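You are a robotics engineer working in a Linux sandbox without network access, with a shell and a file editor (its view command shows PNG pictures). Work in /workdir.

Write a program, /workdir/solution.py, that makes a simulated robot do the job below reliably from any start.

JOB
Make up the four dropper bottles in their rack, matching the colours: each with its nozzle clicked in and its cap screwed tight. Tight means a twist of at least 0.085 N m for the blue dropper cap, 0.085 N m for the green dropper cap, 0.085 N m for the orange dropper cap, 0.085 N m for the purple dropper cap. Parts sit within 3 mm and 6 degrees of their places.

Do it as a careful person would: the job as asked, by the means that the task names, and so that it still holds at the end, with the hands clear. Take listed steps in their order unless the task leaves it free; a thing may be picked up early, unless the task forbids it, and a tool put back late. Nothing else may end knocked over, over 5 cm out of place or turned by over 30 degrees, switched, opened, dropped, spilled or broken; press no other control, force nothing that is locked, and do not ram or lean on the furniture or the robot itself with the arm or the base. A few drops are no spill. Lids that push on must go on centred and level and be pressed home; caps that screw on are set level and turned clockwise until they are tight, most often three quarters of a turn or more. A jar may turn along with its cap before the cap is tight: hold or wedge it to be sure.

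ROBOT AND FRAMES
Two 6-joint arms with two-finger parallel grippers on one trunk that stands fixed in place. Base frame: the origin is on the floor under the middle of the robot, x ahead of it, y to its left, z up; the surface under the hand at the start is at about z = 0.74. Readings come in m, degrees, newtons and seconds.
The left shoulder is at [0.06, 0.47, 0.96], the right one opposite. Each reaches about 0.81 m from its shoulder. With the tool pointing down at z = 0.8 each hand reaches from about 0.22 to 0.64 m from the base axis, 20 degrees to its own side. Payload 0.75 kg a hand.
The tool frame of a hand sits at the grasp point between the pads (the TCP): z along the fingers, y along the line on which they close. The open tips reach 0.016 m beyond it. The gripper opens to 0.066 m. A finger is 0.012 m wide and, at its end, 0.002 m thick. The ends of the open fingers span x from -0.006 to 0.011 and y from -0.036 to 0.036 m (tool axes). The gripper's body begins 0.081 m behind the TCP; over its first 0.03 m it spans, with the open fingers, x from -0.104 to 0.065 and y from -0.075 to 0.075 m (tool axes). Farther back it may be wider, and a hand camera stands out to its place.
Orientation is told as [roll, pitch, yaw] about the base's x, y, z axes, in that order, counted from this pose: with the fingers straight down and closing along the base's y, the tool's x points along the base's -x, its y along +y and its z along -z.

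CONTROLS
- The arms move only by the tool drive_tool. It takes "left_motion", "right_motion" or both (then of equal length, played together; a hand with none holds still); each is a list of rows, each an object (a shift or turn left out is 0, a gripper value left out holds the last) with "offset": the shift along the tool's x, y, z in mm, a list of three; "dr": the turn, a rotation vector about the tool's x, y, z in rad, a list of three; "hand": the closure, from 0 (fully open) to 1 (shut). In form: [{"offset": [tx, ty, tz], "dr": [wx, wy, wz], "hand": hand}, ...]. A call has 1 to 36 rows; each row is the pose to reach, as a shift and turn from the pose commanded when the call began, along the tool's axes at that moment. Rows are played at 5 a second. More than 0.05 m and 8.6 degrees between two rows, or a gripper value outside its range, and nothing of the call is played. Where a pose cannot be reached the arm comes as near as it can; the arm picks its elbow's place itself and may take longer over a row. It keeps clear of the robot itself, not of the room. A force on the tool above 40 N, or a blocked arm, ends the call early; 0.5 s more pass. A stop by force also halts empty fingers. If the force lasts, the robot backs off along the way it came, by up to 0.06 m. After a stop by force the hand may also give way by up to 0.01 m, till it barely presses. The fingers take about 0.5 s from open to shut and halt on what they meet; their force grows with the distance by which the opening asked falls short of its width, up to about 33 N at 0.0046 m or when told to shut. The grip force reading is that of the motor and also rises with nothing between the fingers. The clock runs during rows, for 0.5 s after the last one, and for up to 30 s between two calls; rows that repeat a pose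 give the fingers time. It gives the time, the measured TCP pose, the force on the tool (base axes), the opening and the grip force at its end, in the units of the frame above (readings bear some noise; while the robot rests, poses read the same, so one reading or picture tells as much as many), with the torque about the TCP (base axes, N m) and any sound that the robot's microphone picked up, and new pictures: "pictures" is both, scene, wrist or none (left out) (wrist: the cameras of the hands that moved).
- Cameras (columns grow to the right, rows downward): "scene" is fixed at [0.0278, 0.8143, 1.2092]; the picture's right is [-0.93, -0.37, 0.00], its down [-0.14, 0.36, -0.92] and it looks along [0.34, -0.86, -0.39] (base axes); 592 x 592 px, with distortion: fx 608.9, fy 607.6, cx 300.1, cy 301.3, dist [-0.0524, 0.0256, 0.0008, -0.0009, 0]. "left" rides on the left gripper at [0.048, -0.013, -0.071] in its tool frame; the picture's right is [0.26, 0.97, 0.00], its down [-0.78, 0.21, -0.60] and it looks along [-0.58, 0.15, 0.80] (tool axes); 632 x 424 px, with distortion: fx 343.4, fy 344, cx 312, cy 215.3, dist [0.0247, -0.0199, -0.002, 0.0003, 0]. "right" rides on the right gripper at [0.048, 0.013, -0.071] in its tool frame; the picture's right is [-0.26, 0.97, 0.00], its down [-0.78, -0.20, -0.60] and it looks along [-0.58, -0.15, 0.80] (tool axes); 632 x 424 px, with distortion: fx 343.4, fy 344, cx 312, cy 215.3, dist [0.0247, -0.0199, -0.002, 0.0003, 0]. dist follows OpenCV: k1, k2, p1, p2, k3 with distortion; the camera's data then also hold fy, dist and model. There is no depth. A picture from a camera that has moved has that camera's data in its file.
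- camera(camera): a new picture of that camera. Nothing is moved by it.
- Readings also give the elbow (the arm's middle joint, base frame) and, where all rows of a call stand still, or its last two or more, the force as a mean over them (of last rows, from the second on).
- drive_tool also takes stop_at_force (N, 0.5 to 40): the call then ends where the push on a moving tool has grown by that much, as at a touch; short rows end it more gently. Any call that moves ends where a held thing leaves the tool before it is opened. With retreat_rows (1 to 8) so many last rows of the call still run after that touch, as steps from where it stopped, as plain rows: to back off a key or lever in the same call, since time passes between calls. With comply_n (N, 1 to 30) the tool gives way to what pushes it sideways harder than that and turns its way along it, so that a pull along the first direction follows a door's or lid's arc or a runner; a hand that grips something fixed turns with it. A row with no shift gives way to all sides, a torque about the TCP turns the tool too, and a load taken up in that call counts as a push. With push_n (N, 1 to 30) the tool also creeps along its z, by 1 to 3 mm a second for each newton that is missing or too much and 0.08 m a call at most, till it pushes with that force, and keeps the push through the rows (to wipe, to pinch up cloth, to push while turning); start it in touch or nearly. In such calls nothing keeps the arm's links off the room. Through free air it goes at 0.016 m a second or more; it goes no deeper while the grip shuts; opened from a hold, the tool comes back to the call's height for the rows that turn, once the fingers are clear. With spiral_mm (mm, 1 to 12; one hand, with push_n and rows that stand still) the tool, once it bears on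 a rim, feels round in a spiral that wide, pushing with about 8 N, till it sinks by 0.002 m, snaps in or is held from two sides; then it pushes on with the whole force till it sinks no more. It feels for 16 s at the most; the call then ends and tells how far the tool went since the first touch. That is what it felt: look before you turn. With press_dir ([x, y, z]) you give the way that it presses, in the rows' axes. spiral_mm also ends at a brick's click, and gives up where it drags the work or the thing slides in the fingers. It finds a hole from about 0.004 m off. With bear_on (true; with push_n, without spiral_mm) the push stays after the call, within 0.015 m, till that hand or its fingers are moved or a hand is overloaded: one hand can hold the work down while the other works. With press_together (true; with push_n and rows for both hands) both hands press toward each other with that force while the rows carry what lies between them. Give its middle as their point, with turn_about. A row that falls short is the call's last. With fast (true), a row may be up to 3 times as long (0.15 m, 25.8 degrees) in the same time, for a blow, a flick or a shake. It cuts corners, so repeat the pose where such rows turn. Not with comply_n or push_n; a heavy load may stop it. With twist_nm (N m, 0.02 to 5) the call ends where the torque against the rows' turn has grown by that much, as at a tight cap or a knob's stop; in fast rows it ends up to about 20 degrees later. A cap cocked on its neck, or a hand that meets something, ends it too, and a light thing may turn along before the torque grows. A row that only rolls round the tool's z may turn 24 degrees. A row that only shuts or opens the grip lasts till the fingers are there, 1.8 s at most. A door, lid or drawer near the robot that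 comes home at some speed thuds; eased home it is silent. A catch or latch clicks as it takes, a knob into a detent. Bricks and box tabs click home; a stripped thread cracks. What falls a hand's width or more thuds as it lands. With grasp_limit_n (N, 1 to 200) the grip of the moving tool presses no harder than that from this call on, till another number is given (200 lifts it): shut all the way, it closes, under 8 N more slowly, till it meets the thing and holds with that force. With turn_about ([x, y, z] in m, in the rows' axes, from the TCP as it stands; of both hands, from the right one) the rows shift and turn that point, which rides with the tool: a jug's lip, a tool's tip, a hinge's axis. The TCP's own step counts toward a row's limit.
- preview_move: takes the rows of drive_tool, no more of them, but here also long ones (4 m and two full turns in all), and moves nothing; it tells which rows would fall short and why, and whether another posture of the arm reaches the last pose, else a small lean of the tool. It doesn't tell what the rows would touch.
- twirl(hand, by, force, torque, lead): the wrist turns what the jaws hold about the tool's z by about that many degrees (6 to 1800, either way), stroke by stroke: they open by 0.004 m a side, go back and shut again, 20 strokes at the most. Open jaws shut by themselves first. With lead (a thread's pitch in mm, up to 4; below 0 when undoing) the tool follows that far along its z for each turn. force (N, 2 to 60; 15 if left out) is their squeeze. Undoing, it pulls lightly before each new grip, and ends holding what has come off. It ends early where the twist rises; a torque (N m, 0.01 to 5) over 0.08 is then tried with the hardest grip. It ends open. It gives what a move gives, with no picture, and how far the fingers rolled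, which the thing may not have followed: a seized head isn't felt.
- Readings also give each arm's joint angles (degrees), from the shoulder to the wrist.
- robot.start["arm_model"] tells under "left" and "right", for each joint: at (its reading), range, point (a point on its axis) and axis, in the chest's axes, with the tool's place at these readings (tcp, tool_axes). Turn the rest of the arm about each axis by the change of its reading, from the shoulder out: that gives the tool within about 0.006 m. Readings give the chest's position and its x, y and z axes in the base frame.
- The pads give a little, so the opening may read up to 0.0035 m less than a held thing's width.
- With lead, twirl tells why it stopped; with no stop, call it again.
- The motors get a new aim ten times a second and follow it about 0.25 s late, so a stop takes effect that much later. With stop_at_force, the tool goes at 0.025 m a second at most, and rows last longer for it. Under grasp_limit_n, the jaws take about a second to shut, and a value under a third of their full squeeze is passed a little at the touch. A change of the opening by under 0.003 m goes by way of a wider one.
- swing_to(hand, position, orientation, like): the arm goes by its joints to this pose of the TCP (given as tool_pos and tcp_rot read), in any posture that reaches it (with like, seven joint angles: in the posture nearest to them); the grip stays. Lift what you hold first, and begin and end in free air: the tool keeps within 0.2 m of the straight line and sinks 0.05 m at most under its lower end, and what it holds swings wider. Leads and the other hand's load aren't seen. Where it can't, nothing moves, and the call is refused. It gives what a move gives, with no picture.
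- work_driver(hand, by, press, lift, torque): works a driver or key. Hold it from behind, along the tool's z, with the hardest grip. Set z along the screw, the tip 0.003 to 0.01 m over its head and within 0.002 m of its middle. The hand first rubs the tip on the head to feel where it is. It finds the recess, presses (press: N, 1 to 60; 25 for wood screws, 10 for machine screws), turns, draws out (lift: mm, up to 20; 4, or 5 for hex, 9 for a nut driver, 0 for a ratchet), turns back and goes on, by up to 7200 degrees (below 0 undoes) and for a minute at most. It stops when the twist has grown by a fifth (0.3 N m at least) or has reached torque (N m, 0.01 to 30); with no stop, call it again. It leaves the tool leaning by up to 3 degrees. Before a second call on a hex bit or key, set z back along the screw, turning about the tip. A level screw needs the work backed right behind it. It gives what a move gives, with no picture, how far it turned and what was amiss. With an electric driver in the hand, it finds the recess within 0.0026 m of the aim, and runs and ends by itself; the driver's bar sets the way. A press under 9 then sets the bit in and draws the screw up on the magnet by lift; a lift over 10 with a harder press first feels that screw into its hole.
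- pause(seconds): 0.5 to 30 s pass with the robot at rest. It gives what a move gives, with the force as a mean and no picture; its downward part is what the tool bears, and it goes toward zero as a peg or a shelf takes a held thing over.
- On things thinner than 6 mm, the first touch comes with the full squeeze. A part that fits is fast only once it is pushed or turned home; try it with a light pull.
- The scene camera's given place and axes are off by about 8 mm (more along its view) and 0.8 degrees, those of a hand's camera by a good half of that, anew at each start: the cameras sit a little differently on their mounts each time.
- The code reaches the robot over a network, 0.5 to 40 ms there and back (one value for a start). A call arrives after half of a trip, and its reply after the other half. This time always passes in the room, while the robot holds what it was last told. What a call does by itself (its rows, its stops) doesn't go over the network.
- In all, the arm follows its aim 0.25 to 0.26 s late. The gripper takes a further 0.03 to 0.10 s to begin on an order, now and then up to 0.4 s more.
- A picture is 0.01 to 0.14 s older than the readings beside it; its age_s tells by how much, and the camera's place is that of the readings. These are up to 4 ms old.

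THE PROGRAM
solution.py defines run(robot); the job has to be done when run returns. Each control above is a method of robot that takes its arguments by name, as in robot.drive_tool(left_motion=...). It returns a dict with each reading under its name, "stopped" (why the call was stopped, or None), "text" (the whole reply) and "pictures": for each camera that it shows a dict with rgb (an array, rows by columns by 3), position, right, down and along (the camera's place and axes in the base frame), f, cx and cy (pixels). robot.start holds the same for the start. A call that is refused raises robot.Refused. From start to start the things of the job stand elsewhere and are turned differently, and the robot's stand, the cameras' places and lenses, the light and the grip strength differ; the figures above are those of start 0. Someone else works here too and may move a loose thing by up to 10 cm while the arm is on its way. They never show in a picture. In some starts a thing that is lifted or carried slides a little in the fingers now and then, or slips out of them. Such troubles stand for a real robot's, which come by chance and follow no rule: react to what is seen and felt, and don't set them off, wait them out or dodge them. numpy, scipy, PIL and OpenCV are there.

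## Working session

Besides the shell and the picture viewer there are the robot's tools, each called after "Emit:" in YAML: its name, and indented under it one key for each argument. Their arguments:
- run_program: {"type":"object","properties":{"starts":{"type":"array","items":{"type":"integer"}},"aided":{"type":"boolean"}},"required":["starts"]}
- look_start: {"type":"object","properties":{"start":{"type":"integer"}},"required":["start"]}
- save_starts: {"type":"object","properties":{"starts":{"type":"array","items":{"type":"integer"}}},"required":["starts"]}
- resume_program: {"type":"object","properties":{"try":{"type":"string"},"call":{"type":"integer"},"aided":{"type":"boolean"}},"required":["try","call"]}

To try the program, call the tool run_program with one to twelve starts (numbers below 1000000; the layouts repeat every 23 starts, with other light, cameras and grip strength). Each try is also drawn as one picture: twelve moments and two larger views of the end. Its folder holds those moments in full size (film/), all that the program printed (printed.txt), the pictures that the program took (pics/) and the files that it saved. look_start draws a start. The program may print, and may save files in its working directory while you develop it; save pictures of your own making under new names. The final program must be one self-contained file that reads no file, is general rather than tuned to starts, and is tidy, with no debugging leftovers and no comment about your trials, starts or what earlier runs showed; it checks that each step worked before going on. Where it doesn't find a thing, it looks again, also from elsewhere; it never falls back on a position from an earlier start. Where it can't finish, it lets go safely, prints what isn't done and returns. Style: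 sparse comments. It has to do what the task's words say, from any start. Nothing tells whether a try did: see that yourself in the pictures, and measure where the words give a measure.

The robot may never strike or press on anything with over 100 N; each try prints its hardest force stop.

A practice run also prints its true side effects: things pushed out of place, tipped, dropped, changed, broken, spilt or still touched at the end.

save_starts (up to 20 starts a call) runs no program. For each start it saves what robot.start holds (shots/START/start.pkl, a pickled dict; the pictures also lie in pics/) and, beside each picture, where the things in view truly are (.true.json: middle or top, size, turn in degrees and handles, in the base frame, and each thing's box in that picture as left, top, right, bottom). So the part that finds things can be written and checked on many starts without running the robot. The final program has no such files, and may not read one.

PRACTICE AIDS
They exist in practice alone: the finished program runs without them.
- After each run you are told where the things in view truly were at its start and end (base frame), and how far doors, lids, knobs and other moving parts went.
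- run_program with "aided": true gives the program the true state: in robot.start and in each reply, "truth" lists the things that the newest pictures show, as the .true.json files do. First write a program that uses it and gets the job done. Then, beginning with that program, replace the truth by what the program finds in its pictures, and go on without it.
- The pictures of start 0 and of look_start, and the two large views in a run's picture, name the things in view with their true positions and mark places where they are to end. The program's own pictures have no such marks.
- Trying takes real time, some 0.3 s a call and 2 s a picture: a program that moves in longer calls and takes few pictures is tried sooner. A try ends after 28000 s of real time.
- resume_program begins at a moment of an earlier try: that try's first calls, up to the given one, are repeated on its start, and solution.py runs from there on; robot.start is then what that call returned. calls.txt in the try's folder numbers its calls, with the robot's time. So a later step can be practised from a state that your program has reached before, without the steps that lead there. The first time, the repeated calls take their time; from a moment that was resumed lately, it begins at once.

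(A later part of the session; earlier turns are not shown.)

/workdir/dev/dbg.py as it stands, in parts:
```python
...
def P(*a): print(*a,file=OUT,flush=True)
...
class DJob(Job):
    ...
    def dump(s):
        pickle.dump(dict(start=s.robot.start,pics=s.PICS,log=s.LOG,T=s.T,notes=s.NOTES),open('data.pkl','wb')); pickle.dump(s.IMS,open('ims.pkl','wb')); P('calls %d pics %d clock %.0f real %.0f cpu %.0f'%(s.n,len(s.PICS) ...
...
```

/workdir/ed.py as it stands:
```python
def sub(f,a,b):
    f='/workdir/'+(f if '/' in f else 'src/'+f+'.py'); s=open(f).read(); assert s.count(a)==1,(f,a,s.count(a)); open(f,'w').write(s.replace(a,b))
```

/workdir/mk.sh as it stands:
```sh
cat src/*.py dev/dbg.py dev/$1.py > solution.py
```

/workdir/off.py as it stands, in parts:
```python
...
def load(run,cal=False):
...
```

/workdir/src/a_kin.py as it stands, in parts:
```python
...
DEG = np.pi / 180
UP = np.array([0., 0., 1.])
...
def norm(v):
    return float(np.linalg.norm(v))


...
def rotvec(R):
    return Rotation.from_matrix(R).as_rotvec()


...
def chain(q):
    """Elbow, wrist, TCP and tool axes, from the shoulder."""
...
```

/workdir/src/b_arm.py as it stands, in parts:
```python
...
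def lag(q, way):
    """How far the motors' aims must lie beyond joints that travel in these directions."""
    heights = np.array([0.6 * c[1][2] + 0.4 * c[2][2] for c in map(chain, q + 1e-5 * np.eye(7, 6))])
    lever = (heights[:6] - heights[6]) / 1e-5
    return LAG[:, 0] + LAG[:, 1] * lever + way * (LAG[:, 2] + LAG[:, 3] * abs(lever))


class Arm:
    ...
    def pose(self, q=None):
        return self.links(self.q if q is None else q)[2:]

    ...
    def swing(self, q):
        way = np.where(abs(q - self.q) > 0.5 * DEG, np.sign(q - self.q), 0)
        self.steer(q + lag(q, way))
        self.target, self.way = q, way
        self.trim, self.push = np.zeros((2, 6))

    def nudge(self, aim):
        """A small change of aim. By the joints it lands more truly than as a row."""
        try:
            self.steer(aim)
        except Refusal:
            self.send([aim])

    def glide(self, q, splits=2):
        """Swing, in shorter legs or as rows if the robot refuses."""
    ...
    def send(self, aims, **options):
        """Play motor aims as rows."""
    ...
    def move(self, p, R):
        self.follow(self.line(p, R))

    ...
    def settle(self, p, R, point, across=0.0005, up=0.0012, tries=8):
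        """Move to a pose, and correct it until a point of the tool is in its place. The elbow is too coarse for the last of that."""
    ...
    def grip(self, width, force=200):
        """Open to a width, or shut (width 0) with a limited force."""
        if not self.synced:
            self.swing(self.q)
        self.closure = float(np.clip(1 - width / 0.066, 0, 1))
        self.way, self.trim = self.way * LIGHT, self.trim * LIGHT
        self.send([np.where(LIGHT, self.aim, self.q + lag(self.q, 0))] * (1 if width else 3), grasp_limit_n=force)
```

Emit:
run_program:
  starts: [73,89]
  aided: false

```text
start 73: the program ran to its end; ended at 340 s after 395 calls; force stops 0; side effects: none; picture: runs/045_start73/film.png
truly, at the start (base frame, m): dropper rack middle [0.463, 0.049, 0.751], turned -90.0 degrees; blue dropper bottle middle [0.388, 0.194, 0.774], turned -1.0 degrees; green dropper bottle middle [0.545, 0.198, 0.774], turned 35.0 degrees; orange dropper bottle middle [0.446, 0.514, 0.774], turned 62.0 degrees; purple dropper bottle middle [0.307, 0.2, 0.774], turned -166.0 degrees; blue dropper nozzle middle [0.577, 0.024, 0.752], turned -136.0 degrees; blue dropper cap middle [0.462, -0.259, 0.762], turned 116.0 degrees; green dropper nozzle middle [0.34, -0.073, 0.752], turned 56.0 degrees; green dropper cap middle [0.365, 0.081, 0.758], turned 152.0 degrees; orange dropper nozzle middle [0.597, 0.103, 0.752], turned 156.0 degrees; orange dropper cap middle [0.448, -0.116, 0.758], turned -164.0 degrees; purple dropper nozzle middle [0.6, -0.073, 0.752], turned -139.0 degrees; purple dropper cap middle [0.568, -0.248, 0.762], turned -69.0 degrees; job tray middle [0.475, 0.347, 0.746], turned -90.0 degrees; leaflet middle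 [0.743, 0.065, 0.873], turned -89.0 degrees
truly, at the end (base frame, m): dropper rack middle [0.463, 0.049, 0.751], turned -90.0 degrees; blue dropper bottle middle [0.388, 0.194, 0.774], turned -1.0 degrees; green dropper bottle middle [0.545, 0.198, 0.774], turned 35.0 degrees; orange dropper bottle middle [0.446, 0.514, 0.774], turned 62.0 degrees; purple dropper bottle middle [0.307, 0.2, 0.774], turned -166.0 degrees; blue dropper cap middle [0.462, -0.259, 0.762], turned 116.0 degrees; green dropper nozzle middle [0.34, -0.073, 0.752], turned 56.0 degrees; green dropper cap middle [0.365, 0.081, 0.758], turned 152.0 degrees; orange dropper nozzle middle [0.597, 0.103, 0.752], turned 156.0 degrees; orange dropper cap middle [0.448, -0.116, 0.758], turned -164.0 degrees; leaflet middle [0.743, 0.065, 0.873], turned -89.0 degrees; job tray middle [0.475, 0.347, 0.746], turned -90.0 degrees; job tray middle [0.485, -0.277, 0.748], turned -74.0 degrees

start 89: the program ran to its end; ended at 342 s after 392 calls; force stops 0; side effects: none; picture: runs/045_start89/film.png
truly, at the start (base frame, m): dropper rack middle [0.494, -0.061, 0.751], turned 178.0 degrees; blue dropper bottle middle [0.525, 0.423, 0.778], turned 155.0 degrees; green dropper bottle middle [0.424, 0.06, 0.774], turned -149.0 degrees; orange dropper bottle middle [0.474, 0.173, 0.774], turned -76.0 degrees; purple dropper bottle middle [0.304, 0.183, 0.774], turned 150.0 degrees; blue dropper nozzle middle [0.389, 0.131, 0.752], turned 46.0 degrees; blue dropper cap middle [0.66, -0.163, 0.758], turned -13.0 degrees; green dropper nozzle middle [0.492, -0.151, 0.75], turned 76.0 degrees; green dropper cap middle [0.401, 0.227, 0.758], turned -129.0 degrees; orange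 dropper nozzle middle [0.314, 0.074, 0.752], turned 47.0 degrees; orange dropper cap middle [0.511, 0.075, 0.758], turned -174.0 degrees; purple dropper nozzle middle [0.323, -0.309, 0.752], turned 147.0 degrees; purple dropper cap middle [0.31, -0.165, 0.758], turned -174.0 degrees; job tray middle [0.465, 0.387, 0.746], turned -81.0 degrees; job tray middle [0.492, -0.22, 0.748], turned -89.0 degrees; leaflet middle [0.734, 0.128, 0.873], turned -91.0 degrees
truly, at the end (base frame, m): dropper rack middle [0.494, -0.061, 0.751], turned 178.0 degrees; blue dropper bottle middle [0.525, 0.423, 0.778], turned 155.0 degrees; green dropper bottle middle [0.424, 0.06, 0.774], turned -149.0 degrees; orange dropper bottle middle [0.474, 0.173, 0.774], turned -76.0 degrees; purple dropper bottle middle [0.304, 0.183, 0.774], turned 150.0 degrees; blue dropper nozzle middle [0.389, 0.131, 0.752], turned 46.0 degrees; blue dropper cap middle [0.66, -0.163, 0.758], turned -13.0 degrees; green dropper nozzle middle [0.492, -0.151, 0.75], turned 76.0 degrees; green dropper cap middle [0.401, 0.227, 0.758], turned -129.0 degrees; orange dropper nozzle middle [0.314, 0.074, 0.752], turned 47.0 degrees; orange dropper cap middle [0.511, 0.075, 0.758], turned -174.0 degrees; purple dropper nozzle middle [0.323, -0.309, 0.752], turned 147.0 degrees; purple dropper cap middle [0.31, -0.165, 0.758], turned -174.0 degrees; leaflet middle [0.734, 0.128, 0.873], turned -91.0 degrees; job tray middle [0.492, -0.22, 0.748], turned -89.0 degrees; job tray middle [0.465, 0.387, 0.746], turned -81.0 degrees
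```

```bash
cd /workdir; cat runs/045_start73/out.txt runs/045_start89/out.txt
```

```text
42 r- n [8, 0, 8, 7, 8, 8, 3, 1, 4] end xy [0.7 0.4 1.7 0.5 1.2 0.2 0.4 0.2 0.1] z [ 1.   0.5 -4.8  0.7  3.1  0.7  0.4  0.1  0. ] low [9.8 0.5 3.1 2.3 3.1 3.3 2.2 0.3 2.6] t 61
42 s- n [8, 8, 3, 2, 8, 1, 4, 0, 5] end xy [1.8 1.  0.4 0.3 1.8 0.3 0.5 0.3 0.4] z [ 3.5 -0.6  0.3  0.3 -1.4 -0.5 -0.9  0.6  1. ] low [3.6 3.2 2.9 4.3 6.6 2.9 1.  0.6 2.7] t 49
42 sd n [0, 3, 3, 8, 2, 3, 3, 3, 7] end xy [0.5 0.4 0.  0.7 0.2 0.5 0.4 0.3 0.3] z [-0.9  0.7 -0.7  1.   0.7  0.4 -0.3 -1.1  0.2] low [-0.9  2.8  2.6  2.7  1.5  3.3  2.3  2.9  3. ] t 38
61 r- n [8, 8, 8, 8, 6, 8, 6, 5, 3] end xy [1.1 1.4 1.7 1.  0.1 0.6 0.1 0.2 0.1] z [-2.1 -1.4 -6.2  3.7 -0.4  1.   0.6  0.1 -0.6] low [3.  3.8 2.6 6.8 3.  1.6 2.4 3.7 0.9] t 64
61 s- n [3, 4, 0, 5, 8, 8, 8, 8, 3] end xy [0.4 0.2 0.4 0.5 0.8 0.5 0.8 1.3 0.2] z [-0.9  0.6 -0.3  0.5 -1.2 -0.  -0.7  1.  -0.6] low [ 2.3  5.4 -0.3  3.5  1.5  2.7  2.8  1.9  2.8] t 49
61 sd n [2, 8, 4, 8, 5, 4, 8, 8, 8] end xy [0.3 0.5 0.3 0.3 0.1 0.4 2.1 1.1 1.2] z [-0.3 -1.  -0.  -0.6  0.2 -0.7 -2.9 -0.5  0.7] low [ 2.7  3.2  2.8 12.5  2.6  3.4  6.   4.   5.3] t 55
calls 395 pics 0 clock 340 real 326 cpu 2
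42 r- n [8, 8, 8, 6, 4, 2, 3, 4, 3] end xy [0.4 0.6 0.1 0.1 0.3 0.3 0.2 0.3 0.3] z [-0.3 -0.   4.6 -0.8  0.9  1.1 -0.   0.1  0.4] low [ 4.   8.4 16.7  5.5  2.4 10.3  3.1  4.8  3.1] t 60
42 s- n [1, 7, 5, 2, 8, 8, 8, 7, 4] end xy [0.5 0.2 0.5 0.2 1.2 1.6 0.8 0.4 0. ] z [-0.   0.4  0.5  0.1  0.5 -5.5  1.6 -0.6  0.6] low [4.4 7.5 5.2 9.1 3.8 3.5 2.8 1.9 7.5] t 57
42 sd n [4, 0, 3, 4, 4, 8, 8, 6, 8] end xy [0.3 0.3 0.1 0.1 0.4 0.6 0.9 0.2 0.2] z [-0.2  1.1 -0.5  0.8 -0.3  0.3 -1.8 -0.2 -1.9] low [6.1 1.1 3.5 2.5 3.  3.3 2.7 6.9 3.1] t 47
61 r- n [8, 7, 8, 8, 6, 8, 8, 1, 5] end xy [0.8 0.5 2.6 2.3 0.3 2.7 0.5 0.4 0.4] z [ 0.8 -0.5  2.8  2.7  0.  -1.2  1.2  0.2 -0.8] low [1.1 4.7 3.5 2.7 1.5 6.3 3.2 0.8 7. ] t 64
61 s- n [8, 3, 5, 4, 0, 6, 0, 5, 7] end xy [0.2 0.5 0.3 0.2 0.3 0.4 0.1 0.2 0.4] z [ 0.   0.5 -0.4  0.3  0.3  0.1  0.2 -0.1 -1.1] low [2.6 2.9 0.8 0.3 0.3 1.4 0.2 0.9 1.3] t 43
61 sd n [0, 3, 8, 2, 8, 7, 1, 2, 8] end xy [0.2 0.3 1.2 0.3 0.5 0.2 0.3 0.1 1.8] z [ 0.2  0.2 -0.8 -0.7  0.7 -0.3 -0.   0.6  2.1] low [ 0.2  2.2  2.8  0.1  1.5  3.6 -0.   2.3  3.3] t 44
calls 392 pics 0 clock 342 real 324 cpu 2
```

```bash
cd /workdir && cat > t71.py <<'E'
from off import *
import sys
np.set_printoptions(precision=2,suppress=True,linewidth=200)
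for run in sys.argv[1:]:
    D=pickle.load(open('runs/%s/data.pkl'%run,'rb')); log=D['log']
    for n in range(8,len(log)-1):
        what,kw,r,pre,q=log[n]
        aim0,q0=pre[1][0],pre[1][1]; aim1=log[n+1][3][1][0]; q1=q[1]
        dz=(chain(q1)[2]-chain(q0)[2])*1e3
        if what=='swing_to' and abs(dz[2])>6.5 and abs(dz[2])<20:
            for m in range(n-2,n+2):
                what,kw,r,pre,q=log[m]
                aim0,q0=pre[1][0],pre[1][1]; aim1=log[m+1][3][1][0]; q1=q[1]
                print(m,what[:5],'rel aim',(aim1-q0-lag(q0,0))/DEG,'dq',(q1-q0)/DEG,'dp',((chain(q1)[2]-chain(q0)[2])*1e3).round(1))
            print('fric',(lag(q0,1)-lag(q0,0))/DEG)
E
python t71.py 045_start73 045_start89 | head -90
```

```text
99 drive rel aim [ 0.14  1.29 -2.79 -0.63  2.8   0.77] dq [ 0.03  0.62 -3.04 -0.59  3.21  0.75] dp [-0.9 -0.7  8.4]
100 drive rel aim [ 0.11  0.75  2.68  0.7  -2.33 -0.91] dq [ 0.04 -0.16  3.    0.22 -2.51 -0.69] dp [ -1.   -1.  -14.5]
101 swing rel aim [ 0.07 -1.56 -0.    0.6  -0.09 -0.22] dq [ 0.   -0.61 -0.13  0.43 -0.03  0.07] dp [-0.2  1.6  8.2]
102 swing rel aim [-0.13  1.18  0.13 -0.4  -0.18 -0.29] dq [-0.02  0.27  0.24 -0.15 -0.28 -0.24] dp [ 0.5 -0.6 -4.4]
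fric [0.08 1.03 0.52 0.26 0.27 0.19]
342 drive rel aim [ 0.27 -1.93  0.69 -0.35  0.66 -0.46] dq [ 0.03 -1.18  0.72 -0.25  0.63 -0.52] dp [-1.9 -2.7  7.2]
343 drive rel aim [ 0.23  1.82  0.58 -0.16 -1.43  0.51] dq [-0.01 -0.07  2.23 -0.13 -2.36  0.16] dp [ -1.7  -2.3 -10.1]
344 swing rel aim [ 0.33  2.58 -2.19 -0.03  1.3   0.35] dq [ 0.1   1.4  -1.22  0.18  0.73  0.03] dp [-0.2  2.1 -9.3]
345 swing rel aim [ 0.23 -1.3  -1.74 -0.21  1.    0.32] dq [ 0.18 -0.17 -1.71 -0.68  1.39  0.7 ] dp [ 1.6  3.3 11.4]
fric [0.08 1.02 0.52 0.22 0.33 0.19]
343 drive rel aim [ 0.23  1.82  0.58 -0.16 -1.43  0.51] dq [-0.01 -0.07  2.23 -0.13 -2.36  0.16] dp [ -1.7  -2.3 -10.1]
344 swing rel aim [ 0.33  2.58 -2.19 -0.03  1.3   0.35] dq [ 0.1   1.4  -1.22  0.18  0.73  0.03] dp [-0.2  2.1 -9.3]
345 swing rel aim [ 0.23 -1.3  -1.74 -0.21  1.    0.32] dq [ 0.18 -0.17 -1.71 -0.68  1.39  0.7 ] dp [ 1.6  3.3 11.4]
346 swing rel aim [-0.09 -0.    0.    0.44 -0.3  -0.38] dq [-0.01 -0.1  -0.07  0.27 -0.13 -0.15] dp [0.1 0.8 2. ]
fric [0.08 1.03 0.53 0.22 0.33 0.19]
386 drive rel aim [-0.21  1.59  1.08 -0.19 -1.51  0.13] dq [-0.11  1.1   0.01  0.21 -1.01 -0.32] dp [  1.5   0.7 -10.7]
387 swing rel aim [-0.1  -1.16 -0.   -0.4   0.73  0.45] dq [-0.   -0.01  0.04 -0.39  0.88  0.52] dp [-0.8 -2.4 -2.2]
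388 swing rel aim [ 0.13 -1.44 -0.04  0.29 -0.57 -0.07] dq [-0.   -0.48 -0.04  0.1  -0.48  0.02] dp [1.  1.6 7.1]
389 swing rel aim [ 0.18  0.99  0.    0.28  0.41 -0.09] dq [ 0.    0.02 -0.03  0.06  0.31  0.01] dp [-0.5 -0.5 -0.8]
fric [0.08 1.03 0.53 0.22 0.33 0.19]
72 drive rel aim [-0.21  1.83 -3.6  -0.65  2.49  0.88] dq [-0.12  0.98 -3.29 -0.24  2.42  0.53] dp [2.1 0.7 7.3]
73 drive rel aim [-0.09  0.89  2.2   0.32 -1.89 -0.59] dq [-0.1   0.21  2.37  0.47 -2.07 -0.92] dp [ -0.1  -1.  -14.8]
74 swing rel aim [ 0.01 -1.67  0.   -0.09  0.1   0.34] dq [-0.02 -0.68  0.08 -0.02  0.05  0.05] dp [ 0.2 -0.1  7. ]
75 swing rel aim [ 0.03  0.   -0.08  0.   -0.17  0.29] dq [-0.01  0.04 -0.09 -0.2  -0.12  0.52] dp [ 1.  -0.1  0.1]
fric [0.08 1.03 0.52 0.26 0.27 0.19]
88 drive rel aim [ 0.29  2.42 -4.61 -0.85  2.86  1.6 ] dq [ 0.04  1.65 -4.52 -0.54  2.92  1.22] dp [2.6 2.8 6.9]
89 drive rel aim [ 0.25  0.82  2.4   0.42 -2.14 -0.55] dq [ 0.13  0.01  2.88  0.28 -2.64 -0.65] dp [ -1.3   0.3 -15.4]
90 swing rel aim [-0.12 -1.82  0.    0.15  0.45  0.1 ] dq [-0.   -0.88 -0.19  0.03  0.48  0.11] dp [-0.4  0.  10.6]
91 swing rel aim [-0.14  1.21  0.19 -0.34 -0.41 -0.01] dq [-0.01  0.24 -0.1  -0.09 -0.3  -0.02] dp [ 1.2  0.4 -1.8]
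fric [0.08 1.03 0.52 0.26 0.27 0.19]
93 drive rel aim [ 0.01  1.12  1.7   0.53 -1.73 -0.81] dq [ 0.01  0.39  1.07  0.43 -1.61 -0.59] dp [ 0.7  1.5 -8.9]
94 swing rel aim [-0.15 -1.27 -0.   -0.46  0.51 -0.22] dq [-0.02  0.06 -0.12 -0.51  0.83  0.11] dp [-0.7 -2.6 -1.4]
95 swing rel aim [-0.12 -1.6   0.12  0.36 -0.75 -0.33] dq [ 0.01 -0.8   0.18  0.47 -0.83 -0.55] dp [1.1 2.6 9.3]
96 swing rel aim [-0.18  1.49 -0.06 -0.45  0.47  0.22] dq [-0.05  0.67 -0.   -0.01  0.59 -0.08] dp [-1.4 -1.8 -8.2]
fric [0.08 1.03 0.52 0.26 0.27 0.19]
94 swing rel aim [-0.15 -1.27 -0.   -0.46  0.51 -0.22] dq [-0.02  0.06 -0.12 -0.51  0.83  0.11] dp [-0.7 -2.6 -1.4]
95 swing rel aim [-0.12 -1.6   0.12  0.36 -0.75 -0.33] dq [ 0.01 -0.8   0.18  0.47 -0.83 -0.55] dp [1.1 2.6 9.3]
96 swing rel aim [-0.18  1.49 -0.06 -0.45  0.47  0.22] dq [-0.05  0.67 -0.   -0.01  0.59 -0.08] dp [-1.4 -1.8 -8.2]
97 swing rel aim [-0.16 -1.21 -0.06 -0.5  -0.65  0.3 ] dq [-0.02 -0.11  0.29 -0.55 -0.66  0.13] dp [ 2.4 -0.7 -0.5]
fric [0.08 1.03 0.52 0.26 0.27 0.19]
106 swing rel aim [ 0.12  1.47 -0.61 -0.34  1.05  0.01] dq [ 0.03  0.39  0.14 -0.1   0.34 -0.27] dp [-1.5 -1.1 -5.9]
107 swing rel aim [ 0.09 -1.3  -0.75 -0.24  1.02  0.28] dq [-0.01 -0.39  0.05 -0.04  0.74  0.17] dp [-1.7 -1.5  3.2]
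108 swing rel aim [ 0.1  -0.   -0.8  -0.21 -0.7   0.11] dq [-0.01  0.12 -1.45 -0.02  0.26  0.06] dp [2.6 2.4 7.8]
109 swing rel aim [ 0.11  1.71  0.65 -0.3   0.75  0.05] dq [ 0.03  0.6   0.66 -0.    0.33 -0.15] dp [ -2.8  -2.1 -11.5]
fric [0.08 1.04 0.52 0.26 0.27 0.19]
107 swing rel aim [ 0.09 -1.3  -0.75 -0.24  1.02  0.28] dq [-0.01 -0.39  0.05 -0.04  0.74  0.17] dp [-1.7 -1.5  3.2]
108 swing rel aim [ 0.1  -0.   -0.8  -0.21 -0.7   0.11] dq [-0.01  0.12 -1.45 -0.02  0.26  0.06] dp [2.6 2.4 7.8]
109 swing rel aim [ 0.11  1.71  0.65 -0.3   0.75  0.05] dq [ 0.03  0.6   0.66 -0.    0.33 -0.15] dp [ -2.8  -2.1 -11.5]
110 swing rel aim [-0.11 -1.27 -0.   -0.3  -0.67  0.19] dq [-0.03 -0.11  0.36  0.   -0.67 -0.08] dp [ 1.3  0.3 -0.3]
fric [0.08 1.03 0.52 0.26 0.27 0.19]
109 swing rel aim [ 0.11  1.71  0.65 -0.3   0.75  0.05] dq [ 0.03  0.6   0.66 -0.    0.33 -0.15] dp [ -2.8  -2.1 -11.5]
110 swing rel aim [-0.11 -1.27 -0.   -0.3  -0.67  0.19] dq [-0.03 -0.11  0.36  0.   -0.67 -0.08] dp [ 1.3  0.3 -0.3]
111 swing rel aim [-0.07 -1.45 -0.37 -0.3  -0.    0.28] dq [-0.04 -0.39 -0.72 -0.01  0.27  0.22] dp [1.4 0.9 8.8]
112 drive rel aim [ 0.19 -1.03 -1.18 -0.47  1.28  1.06] dq [ 0.05 -0.19 -0.71 -0.34  1.03  0.86] dp [-0.8 -0.8  5.2]
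fric [0.08 1.03 0.52 0.26 0.27 0.19]
183 drive rel aim [ 0.11  0.99  2.24  0.56 -1.87 -0.6 ] dq [ 0.03  0.17  2.58  0.58 -2.23 -0.7 ] dp [ -1.5   0.1 -15.4]
184 swing rel aim [-0.1  -1.36 -0.   -0.26  0.31  0.1 ] dq [ 0.   -0.04 -0.06 -0.06  0.59  0.02] dp [-1.3 -1.1  0.1]
185 swing rel aim [-0.1  -1.45 -1.07 -0.38 -0.28  0.08] dq [-0.04 -0.3  -0.97 -0.48 -0.05  0.25] dp [3.8 1.1 9.3]
186 swing rel aim [ 0.12  1.05  0.    0.34  0.41 -0.17] dq [ 0.04 -0.02 -0.09  0.32  0.17 -0.29] dp [-1.3  0.9  1. ]
fric [0.08 1.03 0.52 0.26 0.27 0.19]
```

```bash
cd /workdir && cat > t72.py <<'E'
from off import *
import sys
np.set_printoptions(precision=2,suppress=True,linewidth=200)
rows=[]
for run in sys.argv[1:]:
    D=pickle.load(open('runs/%s/data.pkl'%run,'rb')); log=D['log']
    for n in range(8,len(log)-1):
        what,kw,r,pre,q=log[n]
        aim0,q0=pre[1][0],pre[1][1]; aim1=log[n+1][3][1][0]; q1=q[1]
        rel=(aim1-q0-lag(q0,0))/DEG; fr=(lag(q0,1)-lag(q0,0))/DEG; dq=(q1-q0)/DEG
        exp=np.sign(rel)*np.maximum(0,abs(rel)-fr)
        rows.append((what=='swing_to',q0[2]/DEG<52,(aim1-aim0)/DEG,rel,dq,exp,log[n-1][0]=='swing_to'))
for sw in(0,1):
  for st in(0,1):
    R=[r for r in rows if r[0]==sw and r[1]==st and abs(r[3][2])<0.1 and abs(r[2]).max()<4]
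    X=np.array([np.r_[r[2][[1,2,4]],1] for r in R]); 
    for j in(1,2,4):
        y=np.array([r[4][j]-r[5][j] for r in R]); c=np.linalg.lstsq(X,y,rcond=None)[0]
        print('swing' if sw else 'rows','42' if st else '61',len(R),'joint',j,'std %.2f -> %.2f'%(y.std(),(y-X@c).std()),c, 'p90 %.2f'%np.percentile(abs(y),90))
E
python t72.py 045_start73 045_start89
```

```text
rows 61 43 joint 1 std 0.21 -> 0.19 [ 0.06 -0.14  0.06  0.02] p90 0.29
rows 61 43 joint 2 std 0.26 -> 0.25 [-0.04  0.29  0.02 -0.04] p90 0.39
rows 61 43 joint 4 std 0.33 -> 0.30 [ 0.02 -0.27  0.18  0.13] p90 0.57
rows 42 35 joint 1 std 0.23 -> 0.22 [-0.02 -0.1  -0.07 -0.03] p90 0.37
rows 42 35 joint 2 std 0.38 -> 0.37 [0.04 0.18 0.14 0.08] p90 0.67
rows 42 35 joint 4 std 0.33 -> 0.29 [-0.07  0.1   0.28 -0.03] p90 0.54
swing 61 135 joint 1 std 0.05 -> 0.05 [-0.01  0.01  0.02 -0.01] p90 0.09
swing 61 135 joint 2 std 0.08 -> 0.08 [ 0.01 -0.05  0.01 -0.  ] p90 0.12
swing 61 135 joint 4 std 0.27 -> 0.23 [-0.07 -0.01  0.22 -0.01] p90 0.48
swing 42 81 joint 1 std 0.14 -> 0.14 [ 0.01 -0.02 -0.04 -0.02] p90 0.23
swing 42 81 joint 2 std 0.21 -> 0.20 [-0.01 -0.08  0.07  0.03] p90 0.34
swing 42 81 joint 4 std 0.26 -> 0.24 [-0.05  0.14  0.21 -0.04] p90 0.42
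```

```bash
cd /workdir && cat >> t72.py <<'E'
print()
for j in(0,1,2,3,4):
  for rev in(0,1):
    R=[r for r in rows if r[0] and r[6] and abs(r[2]).max()<4]
    # previous relative aim = rel - daim
    x=np.array([r[3][j] for r in R]); prev=np.array([r[3][j]-r[2][j] for r in R]); y=np.array([r[4][j] for r in R])
    m=(np.sign(x)!=np.sign(prev))==rev
    s=np.sign(x); out=[]
    edges={0:[0,.06,.1,.15,.2,.4],1:[0,.01,.8,1,1.2,1.4,1.7,3],2:[0,.05,.3,.6,1,3],3:[0,.15,.25,.35,.45,.6,2],4:[0,.15,.3,.45,.6,.8,1.1,3]}[j]
    for a,b in zip(edges,edges[1:]):
        k=m&(abs(x)>=a)&(abs(x)<b)
        if k.sum()>2: out.append('%.2f: %.2f±%.2f(%d)'%(abs(x[k]).mean(),(y*s)[k].mean(),(y*s)[k].std(),k.sum()))
    print('joint',j,'rev' if rev else 'same',' | '.join(out))
E
python t72.py 045_start73 045_start89 | tail -10
```

```text
joint 0 same 0.04: -0.01±0.01(9) | 0.08: 0.00±0.03(39) | 0.13: 0.02±0.03(79) | 0.17: 0.03±0.04(42) | 0.23: 0.09±0.07(27)
joint 0 rev 0.09: -0.01±0.02(18) | 0.12: 0.00±0.03(53) | 0.16: 0.02±0.04(11)
joint 1 same 0.00: 0.03±0.07(39) | 0.04: 0.01±0.04(47) | 0.94: 0.04±0.04(13) | 1.11: 0.12±0.12(41) | 1.28: 0.26±0.13(27) | 1.48: 0.47±0.14(8)
joint 1 rev 0.00: -0.02±0.04(33) | 0.96: 0.01±0.09(13) | 1.09: 0.06±0.09(30) | 1.26: 0.19±0.15(24)
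joint 2 same 0.02: -0.00±0.14(78) | 0.13: 0.06±0.14(171) | 0.42: 0.19±0.29(17) | 0.69: 0.45±0.58(5)
joint 2 rev 0.00: -0.13±0.06(4)
joint 3 same 0.07: 0.03±0.20(58) | 0.20: 0.14±0.25(44) | 0.30: 0.14±0.19(61) | 0.39: 0.16±0.27(36) | 0.52: 0.38±0.29(17) | 0.70: 0.54±0.31(10)
joint 3 rev 0.24: 0.12±0.35(6) | 0.30: 0.15±0.22(31) | 0.37: 0.23±0.20(10) | 0.47: 0.15±0.10(3)
joint 4 same 0.03: 0.06±0.19(7) | 0.23: 0.18±0.18(18) | 0.38: 0.22±0.22(34) | 0.53: 0.35±0.24(42) | 0.69: 0.52±0.28(41) | 0.90: 0.72±0.28(19)
joint 4 rev 0.08: 0.07±0.23(5) | 0.26: -0.03±0.18(9) | 0.38: 0.21±0.23(38) | 0.51: 0.29±0.24(41) | 0.68: 0.33±0.26(20) | 0.87: 0.60±0.20(3)
```

```bash
cd /workdir && python - <<'E'
from ed import sub
sub('b_arm', '''        for k in range(tries + 1):
            a, A = self.pose()
            miss = p + R @ point - a - A @ point
            coarse, high = k < 2 and (norm(miss[:2]) > 0.003 or norm(rotvec(R @ A.T)) > 1.2 * DEG), abs(miss[2]) > up
            if k == tries or self.force[2] > 15 or not coarse and not high and norm(miss[:2]) < across:
                break
''', '''        for k in range(2 * tries + 1):
            a, A = self.pose()
            miss, leeway = p + R @ point - a - A @ point, 1 + (k / tries) ** 3
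            coarse, high = k < 2 and (norm(miss[:2]) > 0.003 or norm(rotvec(R @ A.T)) > 1.2 * DEG), abs(miss[2]) > up * leeway
            if k == 2 * tries or self.force[2] > 15 or not coarse and not high and norm(miss[:2]) < across * leeway:
                break
''')
sub('b_arm', '''            aim = np.where(way == self.way, self.aim + step, self.q + step + lag(self.q, way))
            self.way = way
            self.send([aim])
''', '''            taut = self.q + lag(self.q, way * CREEP)
            stored, self.way = np.clip(self.aim - taut, -DEG, DEG) * (way == self.way), way
            self.nudge(taut + stored + 0.9 * step)
''')
sub('b_arm', '''LIGHT = np.array([1, 0, 0, 1, 1, 1])
''', '''LIGHT = np.array([1, 0, 0, 1, 1, 1])
# The share of its friction that a joint shows in very small steps.
CREEP = np.array([1.2, 1, 1, .6, .6, 1])
''')
E
cat > dev/e8.py <<'E'
def run(robot):
    J=DJob(robot); np.set_printoptions(precision=1); rng=np.random.default_rng(1)
    for a in J.arms: a.glide(a.rest)
    arm=J.arms[1]; arm.grip(0.03); RES=[]
    try:
      for q in(np.array([44,50,42,20,66,-58.])*DEG,np.array([53,45,61,-2,31,0.])*DEG,np.array([40,25,95,-2,55,0.])*DEG):
        arm.glide(q-np.array([0,12,-10,0,0,0])*DEG); arm.swing(q); p,R=arm.pose(q); pt=np.array([0,0,.03])
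        for mode in('s',):
          t=time.time(); mm=[]
          for i in range(14):
            at=p+rng.normal(size=3)*[.002,.002,0]
            arm.move(at+0.008*UP,R); n=len(J.LOG); arm.settle(at,R,pt)
            mm.append(np.array([at+R@pt-a-A@pt for a,A in [arm.pose(l[4][1]) for l in J.LOG[n:]]]))
          P('%.0f'%(q[2]/DEG),mode,'n',[len(m)-1 for m in mm],'end xy',np.array([norm(m[-1,:2]) for m in mm])*1e3,'z',np.array([m[-1,2] for m in mm])*1e3,'low',np.array([m[:,2].max() for m in mm])*1e3,'t %.0f'%(time.time()-t))
    except Exception: P(traceback.format_exc()[-620:])
    J.dump()
E
sh mk.sh e8
```

```text
(no output)
```

Emit:
run_program:
  starts: [73,89]
  aided: true

```text
start 73: the program ran to its end; ended at 210 s after 253 calls; force stops 0; side effects: none; picture: runs/046_start73/film.png
truly, at the start (base frame, m): dropper rack middle [0.463, 0.049, 0.751], turned -90.0 degrees; blue dropper bottle middle [0.388, 0.194, 0.774], turned -1.0 degrees; green dropper bottle middle [0.545, 0.198, 0.774], turned 35.0 degrees; orange dropper bottle middle [0.446, 0.514, 0.774], turned 62.0 degrees; purple dropper bottle middle [0.307, 0.2, 0.774], turned -166.0 degrees; blue dropper nozzle middle [0.577, 0.024, 0.752], turned -136.0 degrees; blue dropper cap middle [0.462, -0.259, 0.762], turned 116.0 degrees; green dropper nozzle middle [0.34, -0.073, 0.752], turned 56.0 degrees; green dropper cap middle [0.365, 0.081, 0.758], turned 152.0 degrees; orange dropper nozzle middle [0.597, 0.103, 0.752], turned 156.0 degrees; orange dropper cap middle [0.448, -0.116, 0.758], turned -164.0 degrees; purple dropper nozzle middle [0.6, -0.073, 0.752], turned -139.0 degrees; purple dropper cap middle [0.568, -0.248, 0.762], turned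 -69.0 degrees; job tray middle [0.475, 0.347, 0.746], turned -90.0 degrees; leaflet middle [0.743, 0.065, 0.873], turned -89.0 degrees
truly, at the end (base frame, m): dropper rack middle [0.463, 0.049, 0.751], turned -90.0 degrees; blue dropper bottle middle [0.388, 0.194, 0.774], turned -1.0 degrees; green dropper bottle middle [0.545, 0.198, 0.774], turned 35.0 degrees; orange dropper bottle middle [0.446, 0.514, 0.774], turned 62.0 degrees; purple dropper bottle middle [0.307, 0.2, 0.774], turned -166.0 degrees; blue dropper nozzle middle [0.577, 0.024, 0.752], turned -136.0 degrees; blue dropper cap middle [0.462, -0.259, 0.762], turned 116.0 degrees; green dropper nozzle middle [0.34, -0.073, 0.752], turned 56.0 degrees; green dropper cap middle [0.365, 0.081, 0.758], turned 152.0 degrees; orange dropper nozzle middle [0.597, 0.103, 0.752], turned 156.0 degrees; orange dropper cap middle [0.448, -0.116, 0.758], turned -164.0 degrees; purple dropper nozzle middle [0.6, -0.073, 0.752], turned -139.0 degrees; purple dropper cap middle [0.568, -0.248, 0.762], turned -69.0 degrees; job tray middle [0.485, -0.277, 0.748], turned -74.0 degrees; leaflet middle [0.743, 0.065, 0.873], turned -89.0 degrees; job tray middle [0.475, 0.347, 0.746], turned -90.0 degrees

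start 89: the program ran to its end; ended at 234 s after 280 calls; force stops 0; side effects: none; picture: runs/046_start89/film.png
truly, at the start (base frame, m): dropper rack middle [0.494, -0.061, 0.751], turned 178.0 degrees; blue dropper bottle middle [0.525, 0.423, 0.778], turned 155.0 degrees; green dropper bottle middle [0.424, 0.06, 0.774], turned -149.0 degrees; orange dropper bottle middle [0.474, 0.173, 0.774], turned -76.0 degrees; purple dropper bottle middle [0.304, 0.183, 0.774], turned 150.0 degrees; blue dropper nozzle middle [0.389, 0.131, 0.752], turned 46.0 degrees; blue dropper cap middle [0.66, -0.163, 0.758], turned -13.0 degrees; green dropper nozzle middle [0.492, -0.151, 0.75], turned 76.0 degrees; green dropper cap middle [0.401, 0.227, 0.758], turned -129.0 degrees; orange dropper nozzle middle [0.314, 0.074, 0.752], turned 47.0 degrees; orange dropper cap middle [0.511, 0.075, 0.758], turned -174.0 degrees; purple dropper nozzle middle [0.323, -0.309, 0.752], turned 147.0 degrees; purple dropper cap middle [0.31, -0.165, 0.758], turned -174.0 degrees; job tray middle [0.465, 0.387, 0.746], turned -81.0 degrees; job tray middle [0.492, -0.22, 0.748], turned -89.0 degrees; leaflet middle [0.734, 0.128, 0.873], turned -91.0 degrees
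truly, at the end (base frame, m): dropper rack middle [0.494, -0.061, 0.751], turned 178.0 degrees; blue dropper bottle middle [0.525, 0.423, 0.778], turned 155.0 degrees; green dropper bottle middle [0.424, 0.06, 0.774], turned -149.0 degrees; orange dropper bottle middle [0.474, 0.173, 0.774], turned -76.0 degrees; purple dropper bottle middle [0.304, 0.183, 0.774], turned 150.0 degrees; blue dropper nozzle middle [0.389, 0.131, 0.752], turned 46.0 degrees; blue dropper cap middle [0.66, -0.163, 0.758], turned -13.0 degrees; green dropper nozzle middle [0.492, -0.151, 0.75], turned 76.0 degrees; green dropper cap middle [0.401, 0.227, 0.758], turned -129.0 degrees; orange dropper nozzle middle [0.314, 0.074, 0.752], turned 47.0 degrees; orange dropper cap middle [0.511, 0.075, 0.758], turned -174.0 degrees; purple dropper nozzle middle [0.323, -0.309, 0.752], turned 147.0 degrees; purple dropper cap middle [0.31, -0.165, 0.758], turned -174.0 degrees; job tray middle [0.492, -0.22, 0.748], turned -89.0 degrees; job tray middle [0.465, 0.387, 0.746], turned -81.0 degrees; leaflet middle [0.734, 0.128, 0.873], turned -91.0 degrees
```

```bash
cd /workdir; cat runs/046_start73/out.txt runs/046_start89/out.txt
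```

```text
42 s n [3, 1, 1, 2, 3, 2, 7, 4, 3, 9, 1, 6, 7, 2] end xy [0.4 0.5 0.2 0.5 0.4 0.3 0.8 0.5 0.4 1.1 0.1 0.4 0.4 0.5] z [-0.7  1.1 -0.4  0.8  0.8  0.4 -0.7 -0.6  0.3 -1.6 -0.5  0.7  0.1  1.1] low [6.3 1.1 1.3 1.1 4.8 0.9 7.  3.2 3.7 1.6 1.3 3.7 6.1 1.7] t 61
61 s n [4, 7, 2, 2, 0, 4, 5, 10, 9, 1, 3, 6, 4, 6] end xy [0.2 0.8 0.3 0.5 0.4 0.3 0.4 0.5 0.5 0.3 0.1 0.6 0.4 0.5] z [ 0.   0.4 -1.  -0.5  0.3 -0.3  0.7 -1.5 -0.4  0.8 -0.6 -0.2  0.7 -1.4] low [1.4 4.2 1.9 0.3 0.3 4.4 3.2 2.4 2.5 1.2 3.2 3.4 2.9 3.7] t 74
95 s n [2, 2, 4, 2, 4, 1, 2, 9, 4, 4, 3, 4, 3, 2] end xy [0.1 0.5 0.2 0.5 0.4 0.5 0.3 1.  0.1 0.5 0.5 0.5 0.5 0.4] z [ 0.5 -0.6  0.9  0.6  0.8  1.   0.2 -0.4 -0.   0.9 -0.1  0.2 -0.   0.2] low [ 1.7 -0.4  1.   0.8  1.   1.   0.6  2.7  0.1  1.6  3.4  0.6 -0.   0.4] t 57
calls 253 pics 0 clock 210 real 204 cpu 1
42 s n [5, 4, 11, 4, 7, 2, 9, 5, 1, 9, 3, 7, 4, 3] end xy [0.2 0.4 1.3 0.4 0.2 0.2 0.7 0.2 0.4 0.6 0.4 0.8 0.5 0.5] z [-1.5  1.   2.3 -0.9 -0.6  0.6 -1.  -0.4  0.9 -2.6 -0.2  0.9 -0.1  0.9] low [0.5 2.7 3.9 2.9 2.4 1.6 4.3 1.8 6.5 4.  5.6 5.7 5.1 0.9] t 81
61 s n [3, 7, 8, 5, 3, 5, 9, 5, 3, 4, 3, 3, 2, 5] end xy [0.3 0.2 0.3 0.3 0.1 0.5 1.1 0.6 0.1 0.2 0.4 0.4 0.4 0.4] z [-0.6 -1.2 -0.7  0.  -0.5 -1.1 -0.6  0.   0.3 -0.9  1.2 -0.8 -0.8  0.1] low [3.8 3.2 2.1 1.6 0.4 6.3 1.9 2.5 1.7 3.5 3.4 1.2 0.3 1.9] t 74
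95 s n [2, 5, 7, 4, 0, 3, 4, 2, 3, 2, 5, 4, 3, 4] end xy [0.3 0.4 0.5 0.5 0.3 0.1 0.6 0.2 0.3 0.2 0.1 0.2 0.4 0.2] z [-0.9 -0.1 -0.5 -0.7 -0.2  0.4 -0.7  0.3 -0.1 -0.5 -0.3 -0.4  0.4  0.8] low [ 2.5  1.4 -0.2  2.  -0.2  0.4  1.5  1.5  1.4  2.2 -0.2  2.   0.5  1.1] t 61
calls 280 pics 0 clock 234 real 229 cpu 1
```

```bash
cd /workdir && sh mk.sh g3 && python -c "import solution" && du -sh runs && df -h . | tail -1
```

```text
9.9G	runs
/dev/vda        252G   12G   70G  15% /
```

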